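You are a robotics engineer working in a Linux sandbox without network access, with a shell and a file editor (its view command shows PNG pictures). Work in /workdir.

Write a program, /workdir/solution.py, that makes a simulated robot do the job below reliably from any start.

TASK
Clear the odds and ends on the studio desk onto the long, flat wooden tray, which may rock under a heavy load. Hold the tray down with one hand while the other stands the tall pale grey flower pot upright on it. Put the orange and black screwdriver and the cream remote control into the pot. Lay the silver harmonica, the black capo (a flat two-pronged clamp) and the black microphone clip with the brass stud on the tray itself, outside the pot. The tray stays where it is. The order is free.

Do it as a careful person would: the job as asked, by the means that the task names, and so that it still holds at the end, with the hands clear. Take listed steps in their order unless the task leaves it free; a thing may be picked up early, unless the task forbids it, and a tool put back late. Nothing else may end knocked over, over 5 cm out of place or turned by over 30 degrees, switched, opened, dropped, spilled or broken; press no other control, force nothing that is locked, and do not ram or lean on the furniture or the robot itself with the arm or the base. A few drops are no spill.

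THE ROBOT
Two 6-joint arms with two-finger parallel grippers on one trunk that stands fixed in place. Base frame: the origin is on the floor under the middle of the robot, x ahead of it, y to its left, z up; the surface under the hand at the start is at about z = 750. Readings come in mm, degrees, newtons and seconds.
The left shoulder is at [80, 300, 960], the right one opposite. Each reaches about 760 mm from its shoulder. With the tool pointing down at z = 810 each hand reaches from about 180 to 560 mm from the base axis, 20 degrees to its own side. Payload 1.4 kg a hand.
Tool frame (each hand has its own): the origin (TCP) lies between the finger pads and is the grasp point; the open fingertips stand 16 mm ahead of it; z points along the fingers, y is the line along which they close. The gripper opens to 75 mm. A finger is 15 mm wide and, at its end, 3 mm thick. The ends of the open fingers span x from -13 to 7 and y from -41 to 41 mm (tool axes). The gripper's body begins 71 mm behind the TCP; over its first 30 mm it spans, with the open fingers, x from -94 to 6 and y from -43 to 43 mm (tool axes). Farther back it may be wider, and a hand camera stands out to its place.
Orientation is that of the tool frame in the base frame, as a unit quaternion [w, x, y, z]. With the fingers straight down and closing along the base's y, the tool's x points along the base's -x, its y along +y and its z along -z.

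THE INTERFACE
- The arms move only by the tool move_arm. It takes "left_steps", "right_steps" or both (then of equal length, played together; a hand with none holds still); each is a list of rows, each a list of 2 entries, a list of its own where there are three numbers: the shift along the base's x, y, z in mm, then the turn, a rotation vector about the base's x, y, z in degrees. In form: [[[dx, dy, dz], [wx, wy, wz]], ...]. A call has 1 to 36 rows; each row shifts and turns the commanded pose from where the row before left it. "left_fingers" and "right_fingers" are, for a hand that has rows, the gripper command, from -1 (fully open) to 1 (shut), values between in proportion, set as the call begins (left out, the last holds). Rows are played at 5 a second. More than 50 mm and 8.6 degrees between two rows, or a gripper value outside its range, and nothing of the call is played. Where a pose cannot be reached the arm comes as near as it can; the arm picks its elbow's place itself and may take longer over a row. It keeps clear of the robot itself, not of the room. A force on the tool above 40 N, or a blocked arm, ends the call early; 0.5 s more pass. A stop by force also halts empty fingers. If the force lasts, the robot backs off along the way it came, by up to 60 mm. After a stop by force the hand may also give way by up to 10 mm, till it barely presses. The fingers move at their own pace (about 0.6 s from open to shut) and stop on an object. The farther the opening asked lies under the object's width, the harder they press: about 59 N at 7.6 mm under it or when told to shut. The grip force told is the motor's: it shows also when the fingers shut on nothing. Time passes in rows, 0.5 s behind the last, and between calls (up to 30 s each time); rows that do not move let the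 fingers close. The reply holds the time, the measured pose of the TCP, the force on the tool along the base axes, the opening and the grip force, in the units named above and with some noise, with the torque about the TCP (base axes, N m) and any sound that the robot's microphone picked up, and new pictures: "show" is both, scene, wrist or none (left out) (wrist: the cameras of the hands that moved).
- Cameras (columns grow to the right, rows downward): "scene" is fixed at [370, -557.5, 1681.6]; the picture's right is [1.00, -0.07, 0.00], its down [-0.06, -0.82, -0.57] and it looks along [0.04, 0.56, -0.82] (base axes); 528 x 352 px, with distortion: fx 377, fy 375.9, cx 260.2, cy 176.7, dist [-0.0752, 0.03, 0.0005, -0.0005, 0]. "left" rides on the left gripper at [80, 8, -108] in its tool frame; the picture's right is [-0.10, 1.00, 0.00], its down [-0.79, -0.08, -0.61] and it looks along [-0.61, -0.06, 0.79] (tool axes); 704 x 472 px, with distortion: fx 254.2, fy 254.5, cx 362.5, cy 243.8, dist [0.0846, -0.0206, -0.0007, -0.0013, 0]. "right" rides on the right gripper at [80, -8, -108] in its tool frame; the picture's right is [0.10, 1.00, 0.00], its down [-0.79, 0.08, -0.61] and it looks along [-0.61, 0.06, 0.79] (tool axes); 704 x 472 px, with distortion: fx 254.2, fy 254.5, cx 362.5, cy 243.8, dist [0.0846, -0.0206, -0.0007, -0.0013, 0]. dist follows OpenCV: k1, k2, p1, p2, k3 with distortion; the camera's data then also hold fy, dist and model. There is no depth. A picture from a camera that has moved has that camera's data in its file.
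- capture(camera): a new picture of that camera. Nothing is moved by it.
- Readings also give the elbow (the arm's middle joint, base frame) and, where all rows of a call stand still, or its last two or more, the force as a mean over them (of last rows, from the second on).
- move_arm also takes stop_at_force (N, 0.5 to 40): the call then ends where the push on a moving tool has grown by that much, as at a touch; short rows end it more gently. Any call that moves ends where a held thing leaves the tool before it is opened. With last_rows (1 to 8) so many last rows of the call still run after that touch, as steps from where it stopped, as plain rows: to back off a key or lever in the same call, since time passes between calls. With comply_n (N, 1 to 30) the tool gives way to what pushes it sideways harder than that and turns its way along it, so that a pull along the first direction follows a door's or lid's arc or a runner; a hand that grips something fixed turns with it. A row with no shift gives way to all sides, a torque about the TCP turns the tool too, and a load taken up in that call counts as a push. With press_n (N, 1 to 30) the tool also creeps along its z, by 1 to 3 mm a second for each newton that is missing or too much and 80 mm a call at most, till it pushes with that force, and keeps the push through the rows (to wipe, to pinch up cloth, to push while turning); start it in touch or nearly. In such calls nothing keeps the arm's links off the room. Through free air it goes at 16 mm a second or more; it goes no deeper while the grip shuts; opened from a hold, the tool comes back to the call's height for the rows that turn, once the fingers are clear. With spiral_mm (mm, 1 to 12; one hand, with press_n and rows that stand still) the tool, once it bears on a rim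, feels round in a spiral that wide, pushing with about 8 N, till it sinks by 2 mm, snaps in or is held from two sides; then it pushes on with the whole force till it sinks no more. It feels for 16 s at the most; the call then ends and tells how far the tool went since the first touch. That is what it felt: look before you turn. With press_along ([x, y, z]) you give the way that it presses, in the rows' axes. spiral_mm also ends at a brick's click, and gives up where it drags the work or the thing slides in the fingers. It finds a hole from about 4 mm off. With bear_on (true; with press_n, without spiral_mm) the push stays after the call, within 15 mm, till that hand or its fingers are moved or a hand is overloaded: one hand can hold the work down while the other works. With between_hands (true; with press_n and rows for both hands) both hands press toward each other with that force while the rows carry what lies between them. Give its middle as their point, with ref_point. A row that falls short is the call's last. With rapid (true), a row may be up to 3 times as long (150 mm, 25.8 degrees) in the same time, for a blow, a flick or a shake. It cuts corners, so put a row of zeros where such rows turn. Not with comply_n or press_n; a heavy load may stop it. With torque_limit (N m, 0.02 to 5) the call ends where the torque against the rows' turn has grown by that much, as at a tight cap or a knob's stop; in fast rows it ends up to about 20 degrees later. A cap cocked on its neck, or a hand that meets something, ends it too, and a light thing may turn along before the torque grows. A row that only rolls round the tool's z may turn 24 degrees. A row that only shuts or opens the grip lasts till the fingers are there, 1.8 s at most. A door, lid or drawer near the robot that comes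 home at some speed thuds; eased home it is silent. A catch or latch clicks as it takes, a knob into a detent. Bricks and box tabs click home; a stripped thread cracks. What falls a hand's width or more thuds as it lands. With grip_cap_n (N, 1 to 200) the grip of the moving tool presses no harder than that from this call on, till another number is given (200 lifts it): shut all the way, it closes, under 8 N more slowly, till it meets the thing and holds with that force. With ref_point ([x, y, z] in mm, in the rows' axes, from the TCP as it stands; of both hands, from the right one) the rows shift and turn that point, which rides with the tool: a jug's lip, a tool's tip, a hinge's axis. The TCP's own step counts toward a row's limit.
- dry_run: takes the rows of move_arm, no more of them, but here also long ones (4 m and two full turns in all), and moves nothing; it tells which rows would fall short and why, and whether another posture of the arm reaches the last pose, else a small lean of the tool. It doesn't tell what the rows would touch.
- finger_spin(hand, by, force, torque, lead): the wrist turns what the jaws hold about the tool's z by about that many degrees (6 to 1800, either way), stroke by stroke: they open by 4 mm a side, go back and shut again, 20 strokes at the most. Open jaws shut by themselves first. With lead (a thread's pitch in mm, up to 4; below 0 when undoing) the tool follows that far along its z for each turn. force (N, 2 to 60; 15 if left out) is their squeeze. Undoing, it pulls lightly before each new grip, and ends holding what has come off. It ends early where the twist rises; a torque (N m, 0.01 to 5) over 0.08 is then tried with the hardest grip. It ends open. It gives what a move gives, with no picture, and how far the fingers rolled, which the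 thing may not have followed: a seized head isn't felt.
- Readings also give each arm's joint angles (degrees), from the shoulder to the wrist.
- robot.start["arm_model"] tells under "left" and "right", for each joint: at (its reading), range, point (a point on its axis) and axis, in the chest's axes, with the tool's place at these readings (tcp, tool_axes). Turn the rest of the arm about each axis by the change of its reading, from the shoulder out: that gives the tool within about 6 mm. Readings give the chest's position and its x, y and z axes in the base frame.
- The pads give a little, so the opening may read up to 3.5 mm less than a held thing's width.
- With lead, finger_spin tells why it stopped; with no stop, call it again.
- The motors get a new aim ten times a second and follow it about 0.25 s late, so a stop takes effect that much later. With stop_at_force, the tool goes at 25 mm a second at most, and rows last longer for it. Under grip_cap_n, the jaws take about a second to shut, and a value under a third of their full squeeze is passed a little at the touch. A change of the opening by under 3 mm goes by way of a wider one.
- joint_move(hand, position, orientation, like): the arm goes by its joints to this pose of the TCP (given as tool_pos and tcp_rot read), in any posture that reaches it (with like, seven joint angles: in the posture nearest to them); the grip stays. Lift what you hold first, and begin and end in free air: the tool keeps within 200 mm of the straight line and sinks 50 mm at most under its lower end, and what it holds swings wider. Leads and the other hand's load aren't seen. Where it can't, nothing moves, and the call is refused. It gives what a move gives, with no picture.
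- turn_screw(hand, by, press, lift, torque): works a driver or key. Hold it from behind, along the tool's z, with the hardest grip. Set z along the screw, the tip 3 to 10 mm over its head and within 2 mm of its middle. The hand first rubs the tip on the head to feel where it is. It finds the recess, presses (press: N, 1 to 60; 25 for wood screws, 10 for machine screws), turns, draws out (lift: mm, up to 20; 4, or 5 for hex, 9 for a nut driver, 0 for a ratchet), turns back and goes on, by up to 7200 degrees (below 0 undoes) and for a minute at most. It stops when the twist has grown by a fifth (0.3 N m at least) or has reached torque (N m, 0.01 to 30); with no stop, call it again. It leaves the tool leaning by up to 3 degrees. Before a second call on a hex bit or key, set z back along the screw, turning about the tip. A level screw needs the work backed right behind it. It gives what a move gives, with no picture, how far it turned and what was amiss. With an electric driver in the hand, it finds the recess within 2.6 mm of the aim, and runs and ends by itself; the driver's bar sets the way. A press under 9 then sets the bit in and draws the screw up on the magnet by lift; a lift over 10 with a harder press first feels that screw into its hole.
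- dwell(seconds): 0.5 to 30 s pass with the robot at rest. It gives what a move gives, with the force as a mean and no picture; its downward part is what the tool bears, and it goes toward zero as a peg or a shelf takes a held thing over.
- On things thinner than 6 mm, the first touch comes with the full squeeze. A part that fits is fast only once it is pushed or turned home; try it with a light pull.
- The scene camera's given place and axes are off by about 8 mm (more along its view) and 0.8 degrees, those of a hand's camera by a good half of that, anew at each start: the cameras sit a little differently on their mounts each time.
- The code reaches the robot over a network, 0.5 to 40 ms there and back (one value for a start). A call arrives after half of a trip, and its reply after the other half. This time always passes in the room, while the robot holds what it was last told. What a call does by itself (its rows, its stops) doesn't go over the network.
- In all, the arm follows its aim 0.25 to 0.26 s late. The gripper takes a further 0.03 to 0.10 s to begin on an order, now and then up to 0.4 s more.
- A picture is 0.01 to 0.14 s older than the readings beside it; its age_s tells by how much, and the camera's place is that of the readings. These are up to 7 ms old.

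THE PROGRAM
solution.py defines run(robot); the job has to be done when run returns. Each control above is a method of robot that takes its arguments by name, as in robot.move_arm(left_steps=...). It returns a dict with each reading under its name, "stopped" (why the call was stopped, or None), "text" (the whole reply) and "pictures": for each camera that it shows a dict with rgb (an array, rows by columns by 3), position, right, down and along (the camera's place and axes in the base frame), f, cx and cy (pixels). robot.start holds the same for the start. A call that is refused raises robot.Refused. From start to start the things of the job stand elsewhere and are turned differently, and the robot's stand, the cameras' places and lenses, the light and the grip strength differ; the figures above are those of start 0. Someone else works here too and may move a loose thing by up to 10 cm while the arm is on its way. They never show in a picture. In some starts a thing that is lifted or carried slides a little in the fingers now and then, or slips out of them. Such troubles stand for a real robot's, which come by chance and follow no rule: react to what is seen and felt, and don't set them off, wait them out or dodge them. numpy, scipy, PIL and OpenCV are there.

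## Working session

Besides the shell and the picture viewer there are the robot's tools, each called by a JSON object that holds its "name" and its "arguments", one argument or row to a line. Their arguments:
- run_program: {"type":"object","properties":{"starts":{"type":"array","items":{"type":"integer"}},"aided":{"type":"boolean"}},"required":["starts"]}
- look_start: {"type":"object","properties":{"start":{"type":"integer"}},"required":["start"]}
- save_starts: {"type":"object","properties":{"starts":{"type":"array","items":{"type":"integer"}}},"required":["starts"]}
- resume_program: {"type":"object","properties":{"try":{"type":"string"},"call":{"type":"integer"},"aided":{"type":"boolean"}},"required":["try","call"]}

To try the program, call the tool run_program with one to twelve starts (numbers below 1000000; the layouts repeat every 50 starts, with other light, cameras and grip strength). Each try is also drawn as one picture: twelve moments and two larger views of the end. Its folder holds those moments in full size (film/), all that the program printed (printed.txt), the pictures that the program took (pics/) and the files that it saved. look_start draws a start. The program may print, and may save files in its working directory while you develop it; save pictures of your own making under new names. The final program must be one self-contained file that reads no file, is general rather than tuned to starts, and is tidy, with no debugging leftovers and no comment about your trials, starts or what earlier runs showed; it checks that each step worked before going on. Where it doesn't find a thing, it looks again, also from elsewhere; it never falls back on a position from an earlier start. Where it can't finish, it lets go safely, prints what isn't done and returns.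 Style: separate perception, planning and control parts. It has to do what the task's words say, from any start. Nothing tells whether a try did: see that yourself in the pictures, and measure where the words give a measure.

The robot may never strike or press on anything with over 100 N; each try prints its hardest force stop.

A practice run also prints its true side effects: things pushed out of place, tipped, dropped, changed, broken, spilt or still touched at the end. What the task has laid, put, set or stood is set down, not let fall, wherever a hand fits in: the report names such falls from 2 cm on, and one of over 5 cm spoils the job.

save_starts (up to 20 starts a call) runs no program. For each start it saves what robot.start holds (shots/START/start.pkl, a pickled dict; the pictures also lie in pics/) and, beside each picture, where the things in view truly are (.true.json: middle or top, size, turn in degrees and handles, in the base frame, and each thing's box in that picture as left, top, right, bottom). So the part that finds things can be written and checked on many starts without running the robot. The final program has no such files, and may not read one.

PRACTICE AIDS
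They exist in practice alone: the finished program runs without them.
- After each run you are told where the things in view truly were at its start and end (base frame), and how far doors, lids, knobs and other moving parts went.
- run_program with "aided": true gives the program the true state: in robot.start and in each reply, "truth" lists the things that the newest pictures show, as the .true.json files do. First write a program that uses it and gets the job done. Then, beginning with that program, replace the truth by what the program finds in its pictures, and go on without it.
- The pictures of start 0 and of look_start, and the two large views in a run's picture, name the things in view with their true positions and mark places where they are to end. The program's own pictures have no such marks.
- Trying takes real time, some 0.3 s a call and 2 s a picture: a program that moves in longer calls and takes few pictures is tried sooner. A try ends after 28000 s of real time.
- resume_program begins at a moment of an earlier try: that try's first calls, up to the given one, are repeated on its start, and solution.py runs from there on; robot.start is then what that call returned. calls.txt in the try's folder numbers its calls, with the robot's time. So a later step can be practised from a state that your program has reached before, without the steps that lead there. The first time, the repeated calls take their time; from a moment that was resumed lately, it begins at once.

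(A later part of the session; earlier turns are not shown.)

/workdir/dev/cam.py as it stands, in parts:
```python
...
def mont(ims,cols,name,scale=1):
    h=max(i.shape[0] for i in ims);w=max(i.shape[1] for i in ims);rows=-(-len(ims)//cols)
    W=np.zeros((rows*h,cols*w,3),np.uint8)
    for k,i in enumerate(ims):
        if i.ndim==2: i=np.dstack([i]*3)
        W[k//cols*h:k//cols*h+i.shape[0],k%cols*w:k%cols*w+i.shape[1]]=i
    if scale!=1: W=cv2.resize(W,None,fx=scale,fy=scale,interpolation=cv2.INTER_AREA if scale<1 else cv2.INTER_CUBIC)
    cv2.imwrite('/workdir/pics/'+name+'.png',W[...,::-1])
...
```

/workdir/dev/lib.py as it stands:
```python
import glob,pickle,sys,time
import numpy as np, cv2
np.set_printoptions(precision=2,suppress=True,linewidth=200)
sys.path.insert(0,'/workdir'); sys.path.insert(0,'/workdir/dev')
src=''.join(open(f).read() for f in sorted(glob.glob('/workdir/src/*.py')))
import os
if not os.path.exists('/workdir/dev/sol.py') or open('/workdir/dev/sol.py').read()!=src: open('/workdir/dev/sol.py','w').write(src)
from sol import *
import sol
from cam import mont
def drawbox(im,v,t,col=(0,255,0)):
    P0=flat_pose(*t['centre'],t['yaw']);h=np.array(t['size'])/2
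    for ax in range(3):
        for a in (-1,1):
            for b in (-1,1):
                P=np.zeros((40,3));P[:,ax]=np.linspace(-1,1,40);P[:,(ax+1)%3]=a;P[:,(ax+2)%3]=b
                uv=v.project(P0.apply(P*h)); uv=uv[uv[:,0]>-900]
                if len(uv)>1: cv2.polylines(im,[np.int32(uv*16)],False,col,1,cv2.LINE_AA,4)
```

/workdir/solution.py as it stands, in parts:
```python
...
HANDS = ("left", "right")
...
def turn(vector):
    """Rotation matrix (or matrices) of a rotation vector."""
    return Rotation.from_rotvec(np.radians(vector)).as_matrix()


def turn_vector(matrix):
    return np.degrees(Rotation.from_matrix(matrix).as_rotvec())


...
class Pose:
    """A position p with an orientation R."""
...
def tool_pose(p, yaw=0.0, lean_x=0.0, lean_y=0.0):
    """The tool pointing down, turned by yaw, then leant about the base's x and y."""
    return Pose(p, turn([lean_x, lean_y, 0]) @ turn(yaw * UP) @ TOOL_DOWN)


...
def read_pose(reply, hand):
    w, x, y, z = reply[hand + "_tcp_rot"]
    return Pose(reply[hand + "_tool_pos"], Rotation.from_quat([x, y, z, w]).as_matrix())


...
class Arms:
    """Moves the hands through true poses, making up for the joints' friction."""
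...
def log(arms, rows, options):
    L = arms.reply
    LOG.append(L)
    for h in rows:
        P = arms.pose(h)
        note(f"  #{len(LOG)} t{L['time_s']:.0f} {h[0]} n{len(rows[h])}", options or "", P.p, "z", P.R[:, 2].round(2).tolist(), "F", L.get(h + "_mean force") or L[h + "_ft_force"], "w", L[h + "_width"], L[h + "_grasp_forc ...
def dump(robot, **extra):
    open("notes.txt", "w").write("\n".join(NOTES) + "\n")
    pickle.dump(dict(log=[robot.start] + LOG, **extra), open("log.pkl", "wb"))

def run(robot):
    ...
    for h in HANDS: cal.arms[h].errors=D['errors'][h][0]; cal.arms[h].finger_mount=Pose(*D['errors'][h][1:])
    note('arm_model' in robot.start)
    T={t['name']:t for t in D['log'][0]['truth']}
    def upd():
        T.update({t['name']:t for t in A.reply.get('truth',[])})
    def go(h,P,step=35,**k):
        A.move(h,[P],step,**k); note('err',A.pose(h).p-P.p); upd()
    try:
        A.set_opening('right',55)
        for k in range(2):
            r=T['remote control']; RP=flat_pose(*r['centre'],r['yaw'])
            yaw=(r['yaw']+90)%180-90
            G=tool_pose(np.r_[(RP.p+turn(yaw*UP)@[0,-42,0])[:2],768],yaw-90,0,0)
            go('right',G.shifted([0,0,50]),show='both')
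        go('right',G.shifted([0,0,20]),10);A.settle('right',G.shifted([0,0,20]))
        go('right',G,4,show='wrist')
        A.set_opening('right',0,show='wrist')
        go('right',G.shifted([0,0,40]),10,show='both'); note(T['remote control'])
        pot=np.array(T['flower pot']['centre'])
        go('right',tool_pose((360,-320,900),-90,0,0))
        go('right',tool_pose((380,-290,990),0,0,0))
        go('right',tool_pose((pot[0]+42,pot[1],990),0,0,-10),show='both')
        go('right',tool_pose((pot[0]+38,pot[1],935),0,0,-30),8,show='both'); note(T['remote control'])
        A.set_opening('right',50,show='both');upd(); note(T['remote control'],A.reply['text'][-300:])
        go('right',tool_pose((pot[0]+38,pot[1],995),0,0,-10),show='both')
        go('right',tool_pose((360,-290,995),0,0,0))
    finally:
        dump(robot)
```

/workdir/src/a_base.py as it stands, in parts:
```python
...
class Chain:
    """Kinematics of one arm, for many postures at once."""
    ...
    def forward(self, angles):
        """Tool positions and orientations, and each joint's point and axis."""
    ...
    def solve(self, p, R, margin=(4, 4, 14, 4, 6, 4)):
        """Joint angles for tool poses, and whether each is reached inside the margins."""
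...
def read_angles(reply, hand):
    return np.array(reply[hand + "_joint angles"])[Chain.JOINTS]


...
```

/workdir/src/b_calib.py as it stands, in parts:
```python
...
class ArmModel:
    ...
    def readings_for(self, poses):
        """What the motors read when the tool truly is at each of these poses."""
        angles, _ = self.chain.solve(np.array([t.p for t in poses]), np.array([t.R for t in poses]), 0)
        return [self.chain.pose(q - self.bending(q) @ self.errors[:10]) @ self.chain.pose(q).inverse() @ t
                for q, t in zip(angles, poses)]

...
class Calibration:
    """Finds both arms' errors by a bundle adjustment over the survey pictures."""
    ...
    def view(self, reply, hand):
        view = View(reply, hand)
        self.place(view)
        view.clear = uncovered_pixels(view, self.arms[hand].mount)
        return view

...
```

```bash
cd /workdir/runs/006_start0; cat notes.txt | sed "s/'name': //; s/'size': \[[^]]*\], //" | cut -c1-250 | head -24; cd /workdir/dev; cat > w1.py <<'E'
from lib import *
import sys
L=pickle.load(open(glob.glob('/workdir/runs/'+sys.argv[1]+'*')[0]+'/log.pkl','rb'))['log']
ims=[]
for a in sys.argv[2:]:
    ims.append(np.array(L[int(a[:-1])]['pictures'][{'l':'left','r':'right','s':'scene'}[a[-1]]]['rgb'],np.uint8))
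mont(ims,2 if len(ims)<=4 else 3,'a',1 if len(ims)<=4 else 0.8)
E
python w1.py 006 3r 8r; ls /workdir/runs/006_start0/pics
```

```text
True
  #1 t69 r n5 {'right_fingers': -0.46666666666666656} [ 379.2 -310.6  982.5] z [-0.0, 0.0, -1.0] F [-0.62, 0.4, -0.02] w 54.6 0.0  
  #2 t73 r n15  [ 348.8 -343.   818. ] z [-0.0, -0.0, -1.0] F [0.94, 0.25, 1.37] w 54.6 0.1 pic 
err [-0. -0. -0.]
  #3 t74 r n1  [ 348.8 -342.1  818.4] z [0.0, 0.01, -1.0] F [4.21, -0.73, -1.34] w 54.6 0.0 pic 
err [-0.   0.9  0.4]
  #4 t76 r n4  [ 348.6 -343.7  788.9] z [0.01, 0.0, -1.0] F [-1.8, 1.2, 4.3] w 54.6 0.1  
err [-0.2 -0.8  0.9]
  #5 t76 r n1  [ 348.9 -342.2  789. ] z [0.0, 0.0, -1.0] F [-4.6, 0.4, 2.3] w 54.6 0.0  
  #6 t77 r n1  [ 348.9 -344.   789.2] z [-0.0, 0.0, -1.0] F [-4.0, 1.2, 3.6] w 54.6 0.1  
  #7 t78 r n1  [ 349.5 -342.1  789.5] z [-0.0, 0.0, -1.0] F [1.6, -2.1, 1.1] w 54.6 0.1  
  #8 t80 r n6  [ 349.1 -342.9  786.7] z [0.0, 0.01, -1.0] F [-5.55, -0.66, 21.87] w 54.1 0.1 pic 
err [ 0.3  0.  18.7]
  #9 t82 r n5 {'right_fingers': 1.0} [ 371.  -344.3  787.2] z [0.09, 0.01, -1.0] F [-3.35, -0.55, 18.01] w 0.1 44.8 pic 
  #10 t84 r n4  [ 325.8 -341.4  785.4] z [-0.1, -0.01, -1.0] F [0.8, -0.7, -3.0] w 0.1 45.4 pic 
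err [-23.    1.5 -22.6]
{'remote control', 'centre': [351.0, -301.0, 755.0], 'yaw': -3.0, 'tilt': 0, 'foot_top_z': [750.0, 761.0]}
  #11 t85 r n4  [ 356.3 -320.2  899.3] z [-0.0, -0.01, -1.0] F [-0.2, -0.5, -1.9] w 0.1 45.6  
err [-3.7 -0.2 -0.7]
  #12 t89 r n14  [ 382.3 -291.2  990.1] z [-0.01, 0.01, -1.0] F [-6.5, -0.5, -2.3] w 0.1 45.1  
err [ 2.3 -1.2  0.1]
  #13 t91 r n6  [ 453.9 -122.2  988.8] z [0.17, -0.0, -0.98] F [-3.01, -1.6, -1.06] w 0.1 45.6 pic 
err [-0.1  0.8 -1.2]
  #14 t93 r n7  [ 451.4 -124.2  936.4] z [0.5, 0.0, -0.87] F [4.38, 1.78, 0.77] w 0.1 45.7 pic 
040_right.json
040_right.png
040_scene.json
040_scene.png
041_right.json
041_right.png
041_scene.json
041_scene.png
046_right.json
046_right.png
048_right.json
048_right.png
049_right.json
049_right.png
049_scene.json
049_scene.png
052_right.json
052_right.png
052_scene.json
052_scene.png
053_right.json
053_right.png
053_scene.json
053_scene.png
054_right.json
054_right.png
054_scene.json
054_scene.png
055_right.json
055_right.png
055_scene.json
055_scene.png
```

View /workdir/pics/a.png

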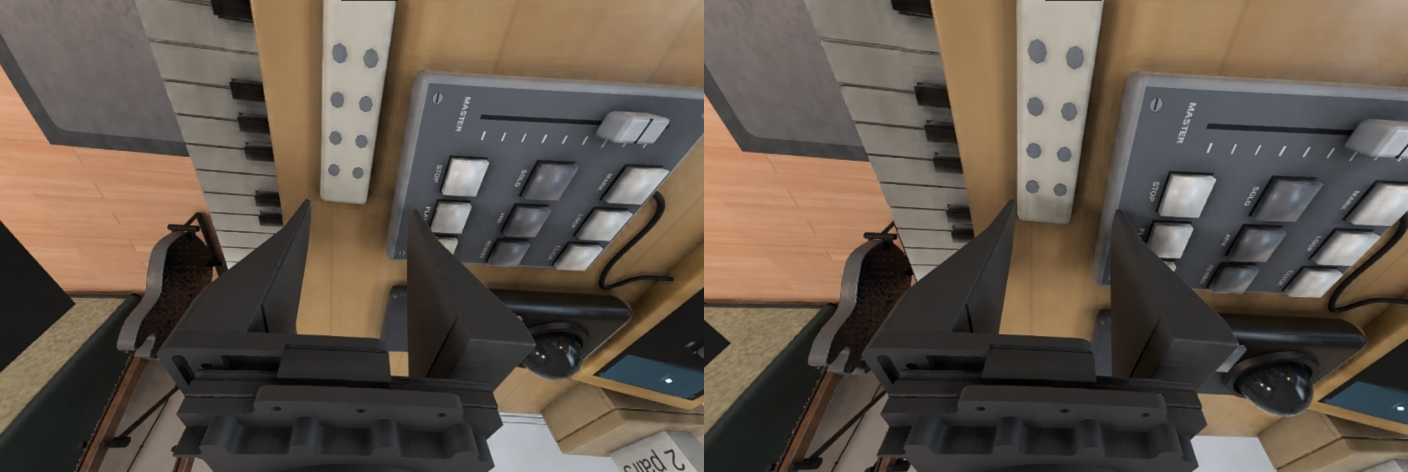

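```bash
cd /workdir; sed -i "s/@\[0,-42,0\]/@[-9,-42,0]/; s/set_opening('right',55)/set_opening('right',50)/; s/pot\[0\]+42/pot[0]+34/; s/pot\[0\]+38/pot[0]+30/g" dev/exp2.txt; cat src/*.py dev/dbg.txt dev/exp2.txt > solution.py
```

```text
(no output)
```

{"name": "resume_program", "arguments": {
  "try": "005_start0",
  "call": 28,
  "aided": true
}}

```text
start 0: the program ran to its end; ended at 99 s after 17 calls; force stops 0; side effects: none; picture: runs/007_start0/film.png
truly, at the start (base frame, mm): capo middle [524.0, -48.0, 756.0], turned -90.0 degrees; keyboard tray middle [400.0, -10.0, 757.0], turned -90.0 degrees; flower pot middle [570.0, -170.0, 843.0], turned -90.0 degrees; cross screwdriver middle [530.0, 100.0, 765.0], turned -90.0 degrees; remote control middle [351.0, -301.0, 755.0], turned -3.0 degrees; harmonica middle [335.0, 269.0, 760.0], turned -90.0 degrees; microphone clip middle [528.0, 252.0, 765.0], turned -96.0 degrees; stop key middle [421.0, -323.0, 779.0], slid to -0.0 (shut 0.0, open 3.0); play key middle [421.0, -351.0, 779.0], slid to -0.0 (shut 0.0, open 3.0); fifth c mini keyboard key middle [381.0, 320.0, 767.0], turned to -0.0 degrees (shut 0.0, open 3.0); fourth a sharp mini keyboard key middle [398.0, 347.0, 773.0], turned to -0.0 degrees (shut 0.0, open 3.0); fourth b mini keyboard key middle [379.0, 338.0, 767.0], turned to -0.0 degrees (shut 0.0, open 3.0); fourth g sharp mini keyboard key middle [399.0, 365.0, 773.0], turned to -0.0 degrees (shut 0.0, open 3.0); solo key middle [472.0, -323.0, 779.0], slid to -0.0 (shut 0.0, open 3.0); fourth a mini keyboard key middle [376.0, 357.0, 767.0], turned to -0.0 degrees (shut 0.0, open 3.0); record key middle [421.0, -379.0, 779.0], slid to -0.0 (shut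 0.0, open 3.0)
truly, at the end (base frame, mm): capo middle [524.0, -48.0, 756.0], turned -90.0 degrees; keyboard tray middle [400.0, -10.0, 757.0], turned -90.0 degrees; flower pot middle [412.0, -123.0, 851.0], turned -99.0 degrees; cross screwdriver middle [530.0, 100.0, 765.0], turned -90.0 degrees; harmonica middle [335.0, 269.0, 760.0], turned -90.0 degrees; microphone clip middle [528.0, 252.0, 765.0], turned -96.0 degrees; third a sharp piano key middle [306.0, 144.0, 682.0], turned to -0.0 degrees (shut 0.0, open 4.0); third g sharp piano key middle [306.0, 168.0, 682.0], turned to -0.0 degrees (shut 0.0, open 4.0); third f sharp piano key middle [306.0, 191.0, 682.0], turned to -0.0 degrees (shut 0.0, open 4.0); fifth c mini keyboard key middle [381.0, 320.0, 767.0], turned to -0.0 degrees (shut 0.0, open 3.0); fourth c sharp piano key middle [306.0, 97.0, 682.0], turned to -0.0 degrees (shut 0.0, open 4.0); fourth d sharp piano key middle [306.0, 74.0, 682.0], turned to -0.0 degrees (shut 0.0, open 4.0); third d sharp piano key middle [306.0, 238.0, 682.0], turned to -0.0 degrees (shut 0.0, open 4.0); fourth b mini keyboard key middle [379.0, 338.0, 767.0], turned to -0.0 degrees (shut 0.0, open 3.0); fourth a sharp mini keyboard key middle [398.0, 347.0, 773.0], turned to -0.0 degrees (shut 0.0, open 3.0); third c sharp piano key middle [306.0, 262.0, 682.0], turned to -0.0 degrees (shut 0.0, open 4.0)
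truly, parts that move: stop key slides from 0 (shut) to 3 (open) mm: -0 at the start, -0 to -0 on the way, -0 at the end; play key slides from 0 (shut) to 3 (open) mm: -0 at the start, -0 to -0 on the way, -0 at the end; fifth c mini keyboard key turns from 0 (shut) to 3 (open) degrees: -0 at the start, -0 to -0 on the way, -0 at the end; fourth a sharp mini keyboard key turns from 0 (shut) to 3 (open) degrees: -0 at the start, -0 to -0 on the way, -0 at the end; fourth b mini keyboard key turns from 0 (shut) to 3 (open) degrees: -0 at the start, -0 to -0 on the way, -0 at the end; fourth g sharp mini keyboard key turns from 0 (shut) to 3 (open) degrees: -0 at the start, -0 to -0 on the way, -0 at the end; solo key slides from 0 (shut) to 3 (open) mm: -0 at the start, -0 to -0 on the way, -0 at the end; fourth a mini keyboard key turns from 0 (shut) to 3 (open) degrees: -0 at the start, -0 to -0 on the way, -0 at the end
```

```bash
cd /workdir/runs/007_start0; cat notes.txt | sed "s/'name': //; s/'size': \[[^]]*\], //" | cut -c1-250 | tail -n +8
```

```text
err [-2.9  0.5 -2.4]
  #5 t76 r n1  [ 338.8 -341.3  788.6] z [-0.0, 0.01, -1.0] F [1.2, -0.5, -3.1] w 49.6 0.0  
  #6 t77 r n1  [ 341.3 -343.6  788.1] z [0.01, -0.01, -1.0] F [-0.8, 0.2, 0.8] w 49.6 0.1  
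  #7 t78 r n1  [ 337.2 -341.2  787.7] z [-0.01, 0.01, -1.0] F [-1.8, 0.7, 0.0] w 49.6 0.1  
  #8 t80 r n5  [ 341.3 -343.9  767.7] z [0.0, -0.0, -1.0] F [-0.93, 0.77, 2.29] w 49.6 0.1 pic 
err [ 1.5 -1.4 -0.3]
  #9 t82 r n5 {'right_fingers': 1.0} [ 341.  -343.4  767.3] z [0.0, -0.0, -1.0] F [-0.91, 0.26, 1.75] w 33.3 58.5 pic 
  #10 t84 r n5  [ 339.7 -343.5  808.4] z [0.0, 0.0, -1.0] F [-0.04, 1.19, -3.17] w 33.3 58.8 pic 
err [-0.2 -1.   0.4]
{'remote control', 'centre': [351.0, -300.0, 796.0], 'yaw': -1.0, 'tilt': 0, 'foot_top_z': [790.0, 801.0]}
  #11 t85 r n3  [ 358.1 -320.7  897.7] z [-0.01, -0.0, -1.0] F [-1.9, -0.6, -4.2] w 33.2 58.5  
err [-1.9 -0.7 -2.3]
  #12 t88 r n14  [ 383.8 -289.8  990.3] z [-0.0, 0.01, -1.0] F [-8.9, -1.6, -5.2] w 33.2 58.6  
err [3.8 0.2 0.3]
  #13 t91 r n6  [ 444.4 -121.7  988.7] z [0.17, 0.0, -0.99] F [-4.23, -2.13, -2.72] w 33.2 58.9 pic 
err [-1.6  1.3 -1.3]
  #14 t93 r n7  [ 442.  -124.3  935.8] z [0.49, -0.01, -0.87] F [4.98, 2.66, 0.49] w 33.2 58.4 pic 
err [-0.  -1.3  0.8]
{'remote control', 'centre': [420.0, -122.0, 905.0], 'yaw': 91.0, 'tilt': 30, 'foot_top_z': [872.0, 938.0]}
  #15 t95 r n5 {'right_fingers': -0.33333333333333326} [ 442.8 -124.4  937.5] z [0.5, -0.01, -0.87] F [4.19, 2.46, 0.82] w 49.5 0.0 pic  heard=thud
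{'remote control', 'centre': [414.0, -122.0, 792.0], 'yaw': 91.0, 'tilt': 24, 'foot_top_z': [764.0, 820.0]} 9.5
right_grasp_force: 0.0
right_joint angles: [29.3, 16.6, 0.0, 96.3, 37.0, 105.4, 24.2]
right_elbow: [145.0, -252.9, 1211.7]
right joints allow a turn about the tool's z of: [90.0, -150.0]
chest position: [0.1, 0.2, 960.1]
chest axes: [[1.0, 0.0, 0.0], [0.0, 1.0, 0.0], [0.0, 0.0, 1.0]]
heard: thud
  #16 t97 r n4  [ 440.9 -122.2  995.5] z [0.18, 0.0, -0.98] F [-6.43, -2.67, -2.78] w 49.5 0.1 pic 
err [-1.1  0.8  0.5]
  #17 t99 r n6  [ 359.2 -290.1  994.5] z [-0.0, -0.0, -1.0] F [2.6, 1.0, 1.1] w 49.5 0.1  
err [-0.8 -0.1 -0.5]
```

```bash
cd /workdir; cat > dev/exp3.txt <<'E'

def run(robot):
    rng=np.random.default_rng(0); out=[]
    cmd={h:read_pose(robot.start,h) for h in HANDS}
    def mv(tg,n,hold=0):
        rows={};path={}
        for h in HANDS:
            a,b=cmd[h],tg[h]
            rows[h+'_steps']=[[((b.p-a.p)/n).tolist(),(turn_vector(b.R@a.R.T)/n).tolist()]]*n+[Arms.STILL]*hold
            cmd[h]=b
        r=robot.move_arm(**rows); r.pop('text',0)
        out.append(({h:(cmd[h].p,cmd[h].R) for h in HANDS},n,hold,r))
    for base in ({'left':tool_pose((400,200,850)),'right':tool_pose((350,-280,850))},{'left':tool_pose((560,180,880),0,0,-25),'right':tool_pose((380,-290,1000),-40,0,-20)}):
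        mv(base,10,2)
        for k in range(60):
            s=rng.choice([1.5,3,6,12])
            mv({h:Pose(base[h].p+rng.normal(0,s,3).clip(-20,20),turn(rng.normal(0,s*.1,3))@base[h].R) for h in HANDS},int(rng.choice([1,3,6])),int(rng.choice([0,3])))
    pickle.dump((robot.start,out),open('log.pkl','wb'))
E
cat src/*.py dev/dbg.txt dev/exp3.txt > solution.py
```

```text
(no output)
```

{"name": "run_program", "arguments": {
  "starts": [5],
  "aided": true
}}

```text
start 5: the program ran to its end; ended at 189 s after 122 calls; force stops 0; side effects: none; picture: runs/008_start5/film.png
truly, at the start (base frame, mm): capo middle [574.0, -48.0, 756.0], turned -90.0 degrees; keyboard tray middle [450.0, -10.0, 757.0], turned -90.0 degrees; flower pot middle [620.0, -170.0, 843.0], turned -90.0 degrees; cross screwdriver middle [580.0, 100.0, 765.0], turned -90.0 degrees; remote control middle [378.0, -395.0, 755.0], turned 6.0 degrees; harmonica middle [385.0, 269.0, 760.0], turned -90.0 degrees; microphone clip middle [500.0, 252.0, 765.0], turned -90.0 degrees; fifth c mini keyboard key middle [431.0, 320.0, 767.0], turned to -0.0 degrees (shut 0.0, open 3.0); fourth b mini keyboard key middle [429.0, 338.0, 767.0], turned to -0.0 degrees (shut 0.0, open 3.0); stop key middle [471.0, -323.0, 779.0], slid to -0.0 (shut 0.0, open 3.0); fourth a sharp mini keyboard key middle [448.0, 347.0, 773.0], turned to -0.0 degrees (shut 0.0, open 3.0); fourth a mini keyboard key middle [426.0, 357.0, 767.0], turned to -0.0 degrees (shut 0.0, open 3.0); play key middle [471.0, -351.0, 779.0], slid to -0.0 (shut 0.0, open 3.0); fourth g sharp mini keyboard key middle [449.0, 365.0, 773.0], turned to -0.0 degrees (shut 0.0, open 3.0); fourth g mini keyboard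 key middle [426.0, 375.0, 767.0], turned to -0.0 degrees (shut 0.0, open 3.0); fourth f sharp mini keyboard key middle [450.0, 383.0, 773.0], turned to -0.0 degrees (shut 0.0, open 3.0)
truly, at the end (base frame, mm): capo middle [574.0, -48.0, 756.0], turned -90.0 degrees; keyboard tray middle [450.0, -10.0, 757.0], turned -90.0 degrees; flower pot middle [620.0, -170.0, 843.0], turned -90.0 degrees; cross screwdriver middle [580.0, 100.0, 765.0], turned -90.0 degrees; remote control middle [378.0, -395.0, 755.0], turned 6.0 degrees; harmonica middle [385.0, 269.0, 760.0], turned -90.0 degrees; microphone clip middle [500.0, 252.0, 765.0], turned -90.0 degrees; mini keyboard lead middle [590.0, 301.0, 753.0]; monitor controller mute key middle [550.0, 340.0, 773.0], slid to -0.0 (shut 0.0, open 3.0); monitor controller cube key middle [590.0, 340.0, 773.0], slid to -0.0 (shut 0.0, open 3.0); tablet middle [680.0, 45.0, 809.0], turned -90.0 degrees; tablet stand middle [661.0, 45.0, 784.0], turned -90.0 degrees; fifth c mini keyboard key middle [431.0, 320.0, 767.0], turned to -0.0 degrees (shut 0.0, open 3.0); fourth a sharp mini keyboard key middle [448.0, 347.0, 773.0], turned to -0.0 degrees (shut 0.0, open 3.0); mobile phone middle [756.0, 250.0, 785.0], turned -90.0 degrees; fourth b mini keyboard key middle [429.0, 338.0, 767.0], turned to -0.0 degrees (shut 0.0, open 3.0)
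truly, parts that move: fifth c mini keyboard key turns from 0 (shut) to 3 (open) degrees: -0 at the start, -0 to -0 on the way, -0 at the end; fourth b mini keyboard key turns from 0 (shut) to 3 (open) degrees: -0 at the start, -0 to -0 on the way, -0 at the end; stop key slides from 0 (shut) to 3 (open) mm: -0 at the start, -0 to -0 on the way, -0 at the end; fourth a sharp mini keyboard key turns from 0 (shut) to 3 (open) degrees: -0 at the start, -0 to -0 on the way, -0 at the end; fourth a mini keyboard key turns from 0 (shut) to 3 (open) degrees: -0 at the start, -0 to -0 on the way, -0 at the end; play key slides from 0 (shut) to 3 (open) mm: -0 at the start, -0 to -0 on the way, -0 at the end; fourth g sharp mini keyboard key turns from 0 (shut) to 3 (open) degrees: -0 at the start, -0 to -0 on the way, -0 at the end; fourth g mini keyboard key turns from 0 (shut) to 3 (open) degrees: -0 at the start, -0 to -0 on the way, -0 at the end
```

```bash
cd /workdir/dev; cat > fr.py <<'E'
from lib import *
st,out=pickle.load(open(glob.glob('/workdir/runs/008*')[0]+'/log.pkl','rb'))
for h in HANDS:
    ch=Chain(st,h)
    q=np.array([read_angles(o[3],h) for o in out]); P=[read_pose(o[3],h) for o in out]
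    qm,_=ch.solve(np.array([t.p for t in P]),np.array([t.R for t in P]),0)
    qc,_=ch.solve(np.array([o[0][h][0] for o in out]),np.array([o[0][h][1] for o in out]),0)
    p,R,pts,ax=ch.forward(qm)
    F=np.array([o[3].get(h+'_mean force') or o[3][h+'_ft_force'] for o in out]);M=np.array([o[3][h+'_wrist_torque'] for o in out])
    tau=(np.cross(ax,p[:,None]-pts)*F[:,None]).sum(2)/1000+(ax*M[:,None]).sum(2)
    lead=qc-qm; n=np.array([o[1] for o in out]);hold=np.array([o[2] for o in out])
    for j in range(6):
        k=np.polyfit(lead[hold>0,j],tau[hold>0,j],1)
        def sim(x):
            l=0;r=[];qq=qc[0,j]-x[0]
            for i in range(1,len(qc)):
                l=np.clip(l+x[1]*(qc[i,j]-qc[i-1,j]),-x[0],x[0]); r.append(l+x[2+(i>60)]-lead[i,j])
            return np.array(r)
        f=least_squares(sim,[.3,.5,0,0])
        print(h,j,'k',k,'corr %.2f'%np.corrcoef(lead[hold>0,j],tau[hold>0,j])[0,1],'lag,share,b',f.x,'rms %.3f'%f.fun.std(),'raw %.3f'%lead[:,j].std())
    if h=='left':
        import matplotlib; matplotlib.use('Agg'); import matplotlib.pyplot as plt
        fig,a=plt.subplots(2,3,figsize=(15,8))
        for j in range(6): a.flat[j].scatter(np.diff(qm[:,j]).clip(-4,4),lead[1:,j],c=n[1:],s=10+10*hold[1:],cmap='jet');a.flat[j].grid()
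        plt.tight_layout();plt.savefig('/workdir/pics/a.png',dpi=80)
E
python fr.py
```

```text
left 0 k [-0.87  0.02] corr -0.82 lag,share,b [0.21 0.53 0.07 0.  ] rms 0.086 raw 0.198
left 1 k [0.58 0.08] corr 0.66 lag,share,b [0.78 0.9  0.03 0.05] rms 0.237 raw 0.716
left 2 k [-1.71 -0.62] corr -0.56 lag,share,b [ 0.36  1.51 -0.3  -0.65] rms 0.343 raw 0.526
left 3 k [ 0.78 -0.17] corr 0.26 lag,share,b [0.28 1.03 0.3  0.57] rms 0.279 raw 0.413
left 4 k [-0.01  0.01] corr -0.03 lag,share,b [ 0.19  0.69 -0.11  0.08] rms 0.138 raw 0.234
left 5 k [-0.05 -0.01] corr -0.20 lag,share,b [ 0.25  0.74 -0.   -0.18] rms 0.145 raw 0.289Traceback (most recent call last):
  File "/workdir/dev/fr.py", line 22, in <module>
    import matplotlib; matplotlib.use('Agg'); import matplotlib.pyplot as plt
    ^^^^^^^^^^^^^^^^^
ModuleNotFoundError: No module named 'matplotlib'
```

```bash
cd /workdir/dev; sed -i '/if h==.left.:/,$d' fr.py; cat >> fr.py <<'E'
    if h=='right':
        for i in range(1,26): print(n[i],hold[i],'dq',(qm[i]-qm[i-1])[:4],'lead',lead[i],'tau',tau[i,:4])
E
python fr.py | tail -31
```

```text
right 0 k [-0.76 -0.01] corr -0.70 lag,share,b [ 0.24  0.55 -0.11  0.01] rms 0.122 raw 0.242
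right 1 k [0.49 0.04] corr 0.58 lag,share,b [0.48 0.8  0.08 0.41] rms 0.247 raw 0.523
right 2 k [-1.58 -0.52] corr -0.70 lag,share,b [ 0.41  0.88 -0.23 -0.7 ] rms 0.287 raw 0.538
right 3 k [0.45 0.09] corr 0.20 lag,share,b [ 0.3   0.51 -0.01  0.08] rms 0.237 raw 0.354
right 4 k [0.06 0.01] corr 0.11 lag,share,b [ 0.23  0.52 -0.11 -0.03] rms 0.157 raw 0.251
right 5 k [-0.15 -0.01] corr -0.56 lag,share,b [ 0.31  0.71 -0.08  0.08] rms 0.170 raw 0.329
3 3 dq [-1.22  2.74 -0.98 -1.98] lead [-0.28  0.12 -0.11 -0.29  0.19  0.44] tau [0.27 0.54 1.8  1.24]
3 3 dq [ 1.29 -2.72  1.11  1.36] lead [ 0.26 -0.71  0.27  0.45 -0.28 -0.21] tau [-0.27 -0.35 -1.61 -1.19]
6 3 dq [ 0.74  0.95 -0.37  0.22] lead [ 0.18  0.36 -0.32 -0.02 -0.07 -0.35] tau [-0.15  0.11  0.36  0.26]
1 0 dq [ 0.58 -0.   -2.5   1.8 ] lead [ 0.22 -0.84 -0.44  0.31 -0.13  0.57] tau [0.18 0.59 0.98 0.42]
3 3 dq [ 0.49 -2.2   5.19 -2.87] lead [ 0.06 -0.69  0.13  0.03 -0.27 -0.09] tau [-0.22 -0.28 -1.32 -0.94]
3 3 dq [-4.48  4.53 -6.28  1.16] lead [-0.37  0.41 -0.42  0.3  -0.66 -0.48] tau [0.27 0.54 1.75 1.15]
6 0 dq [ 2.84 -3.51  4.11 -0.04] lead [ 0.09 -0.9   0.53 -0.03  0.13  0.2 ] tau [-0.04 -0.32 -1.86 -1.48]
6 3 dq [-0.22  0.02 -0.03  0.01] lead [-0.13 -0.44  0.15 -0.24  0.24 -0.14] tau [0.13 0.28 0.23 0.01]
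3 0 dq [ 0.24 -0.11  0.03  0.08] lead [ 0.08 -0.75  0.1   0.49  0.23 -0.04] tau [-0.14 -0.06 -1.37 -1.25]
6 3 dq [-1.02 -0.12  1.55 -1.19] lead [-0.23 -0.34  0.06 -0.07  0.2  -0.34] tau [ 0.33 -0.13 -0.51 -0.33]
6 0 dq [ 1.01 -0.37 -0.73  0.55] lead [ 0.27 -0.83 -0.36  0.07  0.29  0.45] tau [-0.32  0.93  1.06  0.23]
6 3 dq [ 0.02 -1.17  1.2  -0.24] lead [ 0.17 -0.37  0.06 -0.18  0.04  0.01] tau [-0.21 -0.36 -1.36 -0.93]
1 3 dq [-0.15  0.42 -1.45  0.77] lead [ 0.1   0.97 -0.9   0.44 -0.06 -0.11] tau [0.05 0.46 1.63 1.08]
6 3 dq [-0.37  1.42 -0.85 -0.47] lead [-0.29  0.65 -0.37 -0.51 -0.16 -0.58] tau [0.14 0.29 1.14 0.81]
3 3 dq [-0.87 -3.39  6.01 -2.51] lead [-0.41 -0.54  0.09 -0.12 -0.11 -0.02] tau [ 0.25 -0.36 -1.37 -0.92]
6 3 dq [ 1.19  2.39 -8.99  6.99] lead [ 0.2   0.88 -0.96  0.32  0.23  0.2 ] tau [-0.29  0.47  1.67  1.11]
1 0 dq [-0.31 -0.01  2.3  -2.31] lead [-0.19  0.16  0.15 -0.48 -0.18 -0.27] tau [ 0.27 -0.22 -0.94 -0.64]
3 3 dq [ 0.19 -0.03  2.14 -2.21] lead [-0.08  0.41 -0.01 -0.2   0.05 -0.03] tau [-0.02 -0.32 -0.08  0.17]
1 3 dq [ 0.51  0.11 -3.59  4.57] lead [ 0.1   0.34 -0.73  0.34  0.2  -0.35] tau [-0.21  0.56  1.29  0.68]
1 3 dq [-0.14 -0.13  2.64 -3.22] lead [-0.26 -0.18 -0.04 -0.21 -0.36  0.05] tau [-0.02 -0.08 -0.66 -0.47]
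6 3 dq [-0.34 -0.01  0.05 -0.16] lead [-0.32 -0.19  0.   -0.12 -0.39 -0.52] tau [ 0.23 -0.3  -1.18 -0.79]
3 3 dq [-1.14 -1.54  1.8  -0.4 ] lead [-0.43 -0.51  0.22 -0.42 -0.55 -0.65] tau [ 0.33 -0.28 -1.46 -1.08]
1 0 dq [ 1.01  1.53 -1.46 -0.07] lead [ 0.25  0.54 -0.7   0.05 -0.03  0.24] tau [-0.12  0.45  1.5   1.  ]
3 3 dq [-0.22 -0.06 -0.08  0.13] lead [-0.17 -0.18 -0.19  0.07 -0.32  0.16] tau [ 0.03  0.04 -0.14 -0.19]
1 3 dq [ 0.64 -0.1   0.66 -0.44] lead [ 0.09 -0.39  0.3  -0.26 -0.31  0.11] tau [-0.19 -0.36 -1.2  -0.78]
```

```bash
cd /workdir/dev; cat > fr2.py <<'E'
from lib import *
st,out=pickle.load(open(glob.glob('/workdir/runs/008*')[0]+'/log.pkl','rb'))
for h in HANDS:
    ch=Chain(st,h)
    q=np.array([read_angles(o[3],h) for o in out]); P=np.array([read_pose(o[3],h).p for o in out])
    pc=np.array([o[0][h][0] for o in out])
    qc,_=ch.solve(pc,np.array([o[0][h][1] for o in out]),0)
    n=np.array([o[1] for o in out]);hold=np.array([o[2] for o in out])
    def sim(x):
        l=np.zeros(6);L=[]
        for i in range(1,len(qc)):
            l=np.clip(l+x[6]*(qc[i]-qc[i-1]),-x[:6],x[:6]); L.append(l)
        e=ch.forward(qc[1:]-np.array(L))[0]-P[1:]
        e[:60]-=e[:60].mean(0);e[60:]-=e[60:].mean(0)
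        return np.r_[e.ravel(),(x[:6]-[.13,.55,.3,.27,.27,.27])/.15]
    f=least_squares(sim,[.13,.55,.3,.27,.27,.27,.7]); e=f.fun[:-6].reshape(-1,3)
    print(h,f.x,e.std(0),(pc-P).std(0),[e[(n[1:]==a)&(hold[1:]==b)].std().round(2) for a in (1,3,6) for b in (0,3)])
    print(sim(np.array([.13,.55,.3,.27,.27,.27,.92]))[:-6].reshape(-1,3).std(0))
    print((ch.forward(q)[0]-P).std(0))
    for i in range(1,14): print(n[i],hold[i],'dq',(q[i]-q[i-1]),'lead',qc[i]-q[i])
E
python fr2.py
```

```text
left [0.24 0.76 0.28 0.21 0.15 0.2  0.72] [0.92 0.77 1.62] [1.29 1.65 4.42] [np.float64(1.41), np.float64(1.28), np.float64(0.98), np.float64(1.13), np.float64(1.02), np.float64(0.96)]
[1.01 1.04 2.3 ]
[0.25 0.26 0.27]
3 3 dq [-1.   0.   0.1 -0.2 -0.1  0.3] lead [-0.24  0.15 -0.03  0.35 -0.23  0.03]
3 3 dq [1.2 0.1 0.  0.1 0.3 0.2] lead [ 0.24  0.44 -0.23 -0.16  0.13  0.1 ]
6 3 dq [-0.2  0.   3.  -3.7  0.   0. ] lead [-0.06  0.23 -0.15  0.37 -0.    0.09]
1 0 dq [-1.1  1.2 -6.3  5.3  0.2 -0.6] lead [-0.08  0.35 -0.09  0.1   0.19 -0.2 ]
3 3 dq [ 0.4 -0.2  1.9 -1.3 -0.4 -0.4] lead [ 0.3  -0.83  0.31  0.07 -0.2  -0.16]
3 3 dq [ 3.5  3.2 -5.3  3.2  0.7  2.7] lead [ 0.16  0.42 -0.46  0.44  0.13  0.02]
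6 0 dq [-2.2 -2.6  6.1 -3.6 -0.1 -1.2] lead [-0.08 -0.73 -0.04 -0.01 -0.14 -0.28]
6 3 dq [-0.3 -0.1  0.  -0.2  0.  -0.7] lead [-0.19 -0.72 -0.21  0.08 -0.35 -0.11]
3 0 dq [ 0.  -0.1  0.   0.   0.   0. ] lead [ 0.04 -0.58 -0.48  0.59 -0.22  0.15]
6 3 dq [ 0.9 -0.2  0.  -0.7  0.   1.1] lead [ 0.13 -0.81  0.29 -0.02 -0.42  0.09]
6 0 dq [-1.7  1.5 -0.4 -0.7  0.4 -1.4] lead [-0.24  0.8  -0.9   0.48  0.06 -0.48]
6 3 dq [ 0.4 -0.7 -0.2  1.5 -0.5  0.1] lead [ 0.28 -0.87 -0.43  0.5  -0.31  0.08]
1 3 dq [ 0.  -1.   0.9 -0.1  0.1  0. ] lead [-0.   -0.76  0.16 -0.01 -0.14  0.05]
right [0.23 0.43 0.37 0.25 0.23 0.27 0.7 ] [0.86 0.73 0.96] [1.65 1.28 1.98] [np.float64(0.81), np.float64(0.89), np.float64(0.94), np.float64(0.91), np.float64(0.74), np.float64(0.66)]
[1.06 0.94 1.23]
[0.21 0.22 0.23]
3 3 dq [-1.2  2.7 -0.9 -2.   0.3  1.1] lead [-0.24  0.22 -0.3  -0.23  0.14  0.45]
3 3 dq [ 1.3 -2.6  0.9  1.4 -0.4 -0.3] lead [ 0.29 -0.72  0.29  0.47 -0.26 -0.23]
6 3 dq [ 0.7  0.9 -0.3  0.2  0.  -1.1] lead [ 0.24  0.39 -0.37  0.02 -0.1  -0.25]
1 0 dq [ 0.6  0.  -2.5  1.8 -0.2  1.5] lead [ 0.26 -0.81 -0.49  0.35 -0.15  0.66]
3 3 dq [ 0.5 -2.1  5.1 -2.7  0.   0.1] lead [ 0.09 -0.76  0.17 -0.09 -0.18 -0.06]
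3 3 dq [-4.5  4.5 -6.2  1.  -0.5 -6. ] lead [-0.32  0.38 -0.45  0.34 -0.62 -0.42]
6 0 dq [ 2.9 -3.6  4.1  0.   0.2  5.1] lead [ 0.08 -0.85  0.5  -0.03  0.07  0.29]
6 3 dq [-0.2  0.   0.   0.   0.   0. ] lead [-0.17 -0.36  0.09 -0.23  0.18 -0.16]
3 0 dq [ 0.2 -0.1  0.   0.1  0.   0.1] lead [ 0.09 -0.68  0.07  0.48  0.16 -0.03]
6 3 dq [-1.  -0.1  1.6 -1.2  0.  -1.7] lead [-0.25 -0.3  -0.02 -0.07  0.13 -0.34]
6 0 dq [ 0.9 -0.4 -0.8  0.6  0.3  1.6] lead [ 0.37 -0.77 -0.38  0.02  0.29  0.43]
6 3 dq [ 0.  -1.1  1.3 -0.4  0.3  0. ] lead [ 0.29 -0.37 -0.05 -0.08  0.1   0.13]
1 3 dq [-0.1  0.4 -1.6  0.9 -0.4  0. ] lead [ 0.16  0.99 -0.86  0.42 -0.04 -0.03]
```

```bash
cd /workdir/dev; cat > fr3.py <<'E'
from lib import *
D=pickle.load(open('/workdir/runs/005_start0/log.pkl','rb'));L=D['log']
cal=Calibration(L[0])
for h in HANDS: cal.arms[h].errors=D['errors'][h][0]; cal.arms[h].finger_mount=Pose(*D['errors'][h][1:]); print(D['errors'][h][0],D['errors'][h][1])
a=cal.arms['right'];G=tool_pose((570,-240,960),0,0,-25)
r=a.readings_for([G])[0]; qd=a.chain.solve(r.p[None],r.R[None],0)[0][0]
q=read_angles(L[19],'right'); print(q-qd)
p,R,pts,ax=[x[0] for x in a.chain.forward(q)]
c=np.array([559,-179,835.]);tau=(np.cross(c-pts,[0,0,-1.])*ax).sum(1)/1000;print(tau,(q-qd)/tau)
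for i in range(17,27): print(i,L[i]['right_wrist_torque'],L[i]['right_ft_force'],L[i]['left_ft_force'],L[i]['left_tool_pos'],L[i].get('left_still pressing with'))
print(pts,ax,a.chain.limits)
E
python fr3.py; python w1.py 005 18r 19r 20r 24r 20s 25r
```

```text
[ 1.41 -0.27  0.31 -2.28  0.61 -0.76  0.02  0.05  0.25  0.05  0.18  0.05  0.02 -0.14  0.11 -0.01] [  78.3     9.89 -105.02]
[-1.79  0.56 -0.21  2.33 -1.81  0.2   0.03 -0.01  0.35  0.03 -0.13 -0.06 -0.04  0.05  0.2   0.03] [  73.69   -7.19 -104.94]
[-0.1   2.76  1.24  1.66  1.99 -1.15]
[ 0.    0.49  0.3   0.05  0.04 -0.02] [ -inf  5.61  4.12 32.55 49.9  60.53]
17 [0.0, 0.01, 0.01] [-0.7, 0.6, -0.1] [-1.5, 0.6, 5.8] [398.2, 158.8, 773.1] 6
18 [0.06, -0.12, 0.04] [-2.2, -0.7, 0.1] [-2.7, 1.0, 9.3] [398.1, 158.7, 773.0] 6
19 [-0.34, -0.14, -0.05] [-8.8, -0.5, -8.6] [-2.2, 1.4, 9.3] [398.1, 158.7, 773.1] 6
20 [-0.46, -0.01, 0.01] [3.3, 1.7, -4.4] [-2.2, 1.0, 8.0] [398.1, 158.7, 773.1] 6
21 [-0.48, -0.1, -0.11] [-4.3, -1.3, -6.7] [-1.3, 0.2, 9.3] [398.1, 158.6, 773.1] 6
22 [-0.02, -0.15, 0.04] [0.2, -0.3, -1.3] [-1.8, 1.2, 8.4] [398.2, 158.7, 773.1] 6
23 [0.05, -0.11, 0.04] [0.3, -0.3, 0.7] [-2.4, 1.3, 10.6] [398.3, 158.7, 773.0] 6
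24 [0.05, -0.12, 0.04] [0.7, 0.7, 0.4] [-1.7, 1.5, 9.6] [398.3, 158.6, 773.0] 6
25 [-0.06, 0.05, 0.01] [0.1, 0.2, -0.2] [-2.5, 0.2, 10.7] [398.3, 158.6, 773.0] 6
26 [-0.03, -0.07, -0.05] [-2.6, -0.1, -2.4] [-2.5, 1.1, 8.7] [398.4, 158.6, 773.0] 6
[[  60.1  -299.8   919.2 ]
 [  79.87 -296.74  960.1 ]
 [ 268.13 -267.6  1142.8 ]
 [ 515.32 -229.36 1175.58]
 [ 579.25 -219.47 1122.24]
 [ 557.03 -227.16 1074.87]] [[ 0.    0.    1.  ]
 [-0.15  0.99  0.  ]
 [-0.15  0.99  0.  ]
 [-0.15  0.99 -0.  ]
 [-0.91 -0.14 -0.38]
 [ 0.39 -0.06 -0.92]] [[-148.  173.]
 [ -88.  118.]
 [   2.  175.]
 [ -88.   88.]
 [   2.  178.]
 [-118.  118.]]/workdir/dev/fr3.py:9: RuntimeWarning: divide by zero encountered in divide
  c=np.array([559,-179,835.]);tau=(np.cross(c-pts,[0,0,-1.])*ax).sum(1)/1000;print(tau,(q-qd)/tau)
```

View /workdir/pics/a.png

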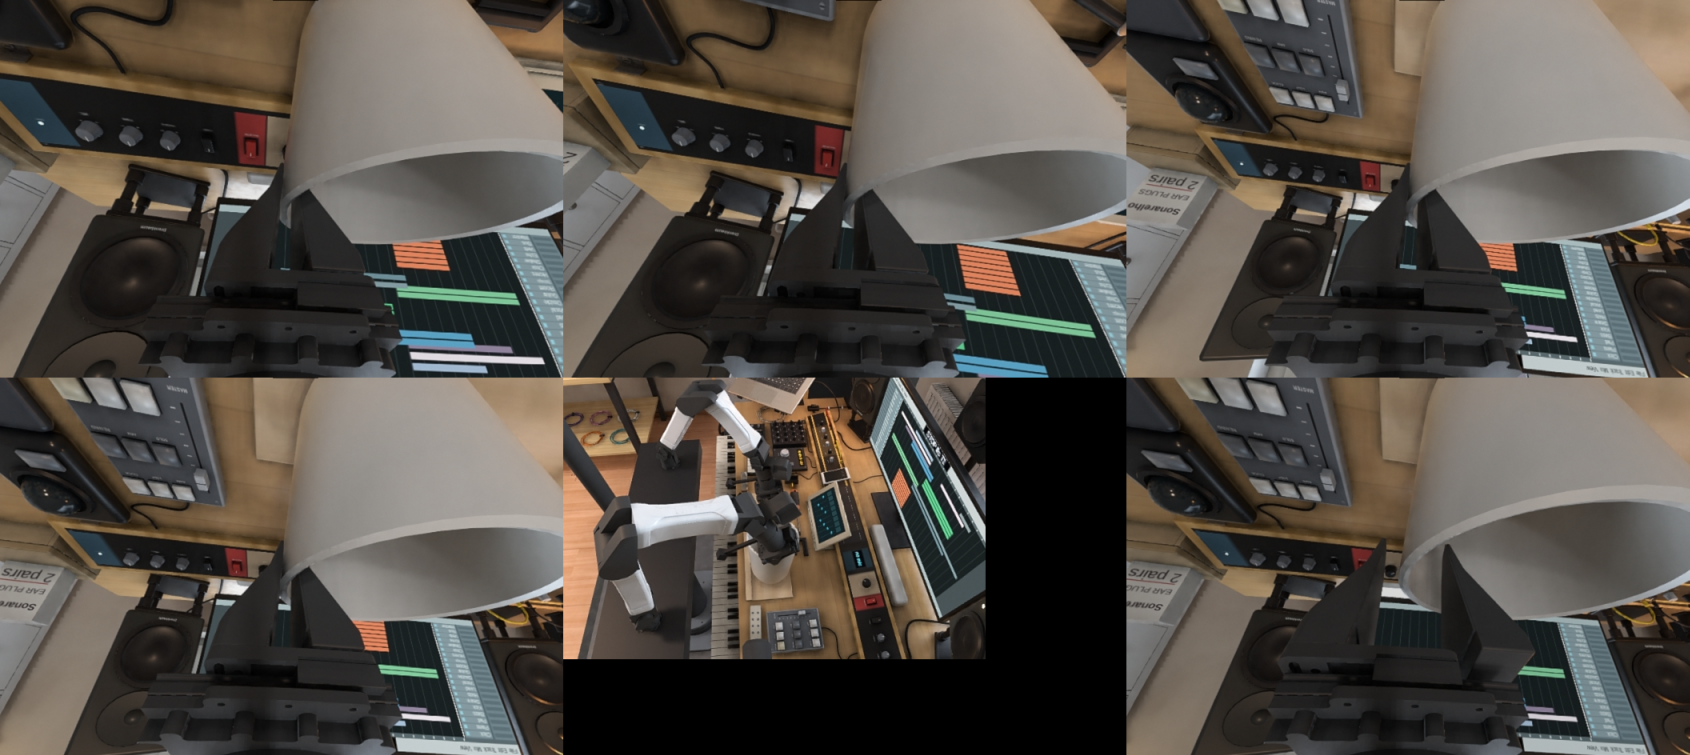

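```bash
cd /workdir/dev; cat >> lib.py <<'E'
def loadlog(run):
    D=pickle.load(open(glob.glob('/workdir/runs/'+run+'*')[0]+'/log.pkl','rb'))
    return D['log'] if isinstance(D,dict) else [r for t,r in D]
def truthof(run):
    import re,json
    s=int(re.search(r'start(\d+)',glob.glob('/workdir/runs/'+run+'*')[0]).group(1))%50; T={}
    for c in ['scene','left','right']:
        for t in json.load(open(f'/workdir/shots/{s}/pics/000_{c}.true.json'))['things']: T[t['name']]=t
    return T
E
cat > t1.py <<'E'
from lib import *
ims=[]
for run in ('004_start4','004_start8','004_start9'):
    cal,views=pickle.load(open(f'/workdir/runs/{run}/cal.pkl','rb'))
    L=loadlog(run)
    for v in (views[2],views[12],cal.view(L[19],'left')):
        l=np.log(cv2.GaussianBlur(v.rgb.astype(np.float32),(0,0),0.8)+8)
        w=l[...,0]-l[...,2]
        ims+=[v.rgb[:300,:620],np.uint8(np.clip(w*255,0,255))[:300,:620]]
mont([ims[i] for k in range(3) for i in (6*k,6*k+2,6*k+4,6*k+1,6*k+3,6*k+5)],3,'a')
E
python t1.py
```

```text
(no output)
```

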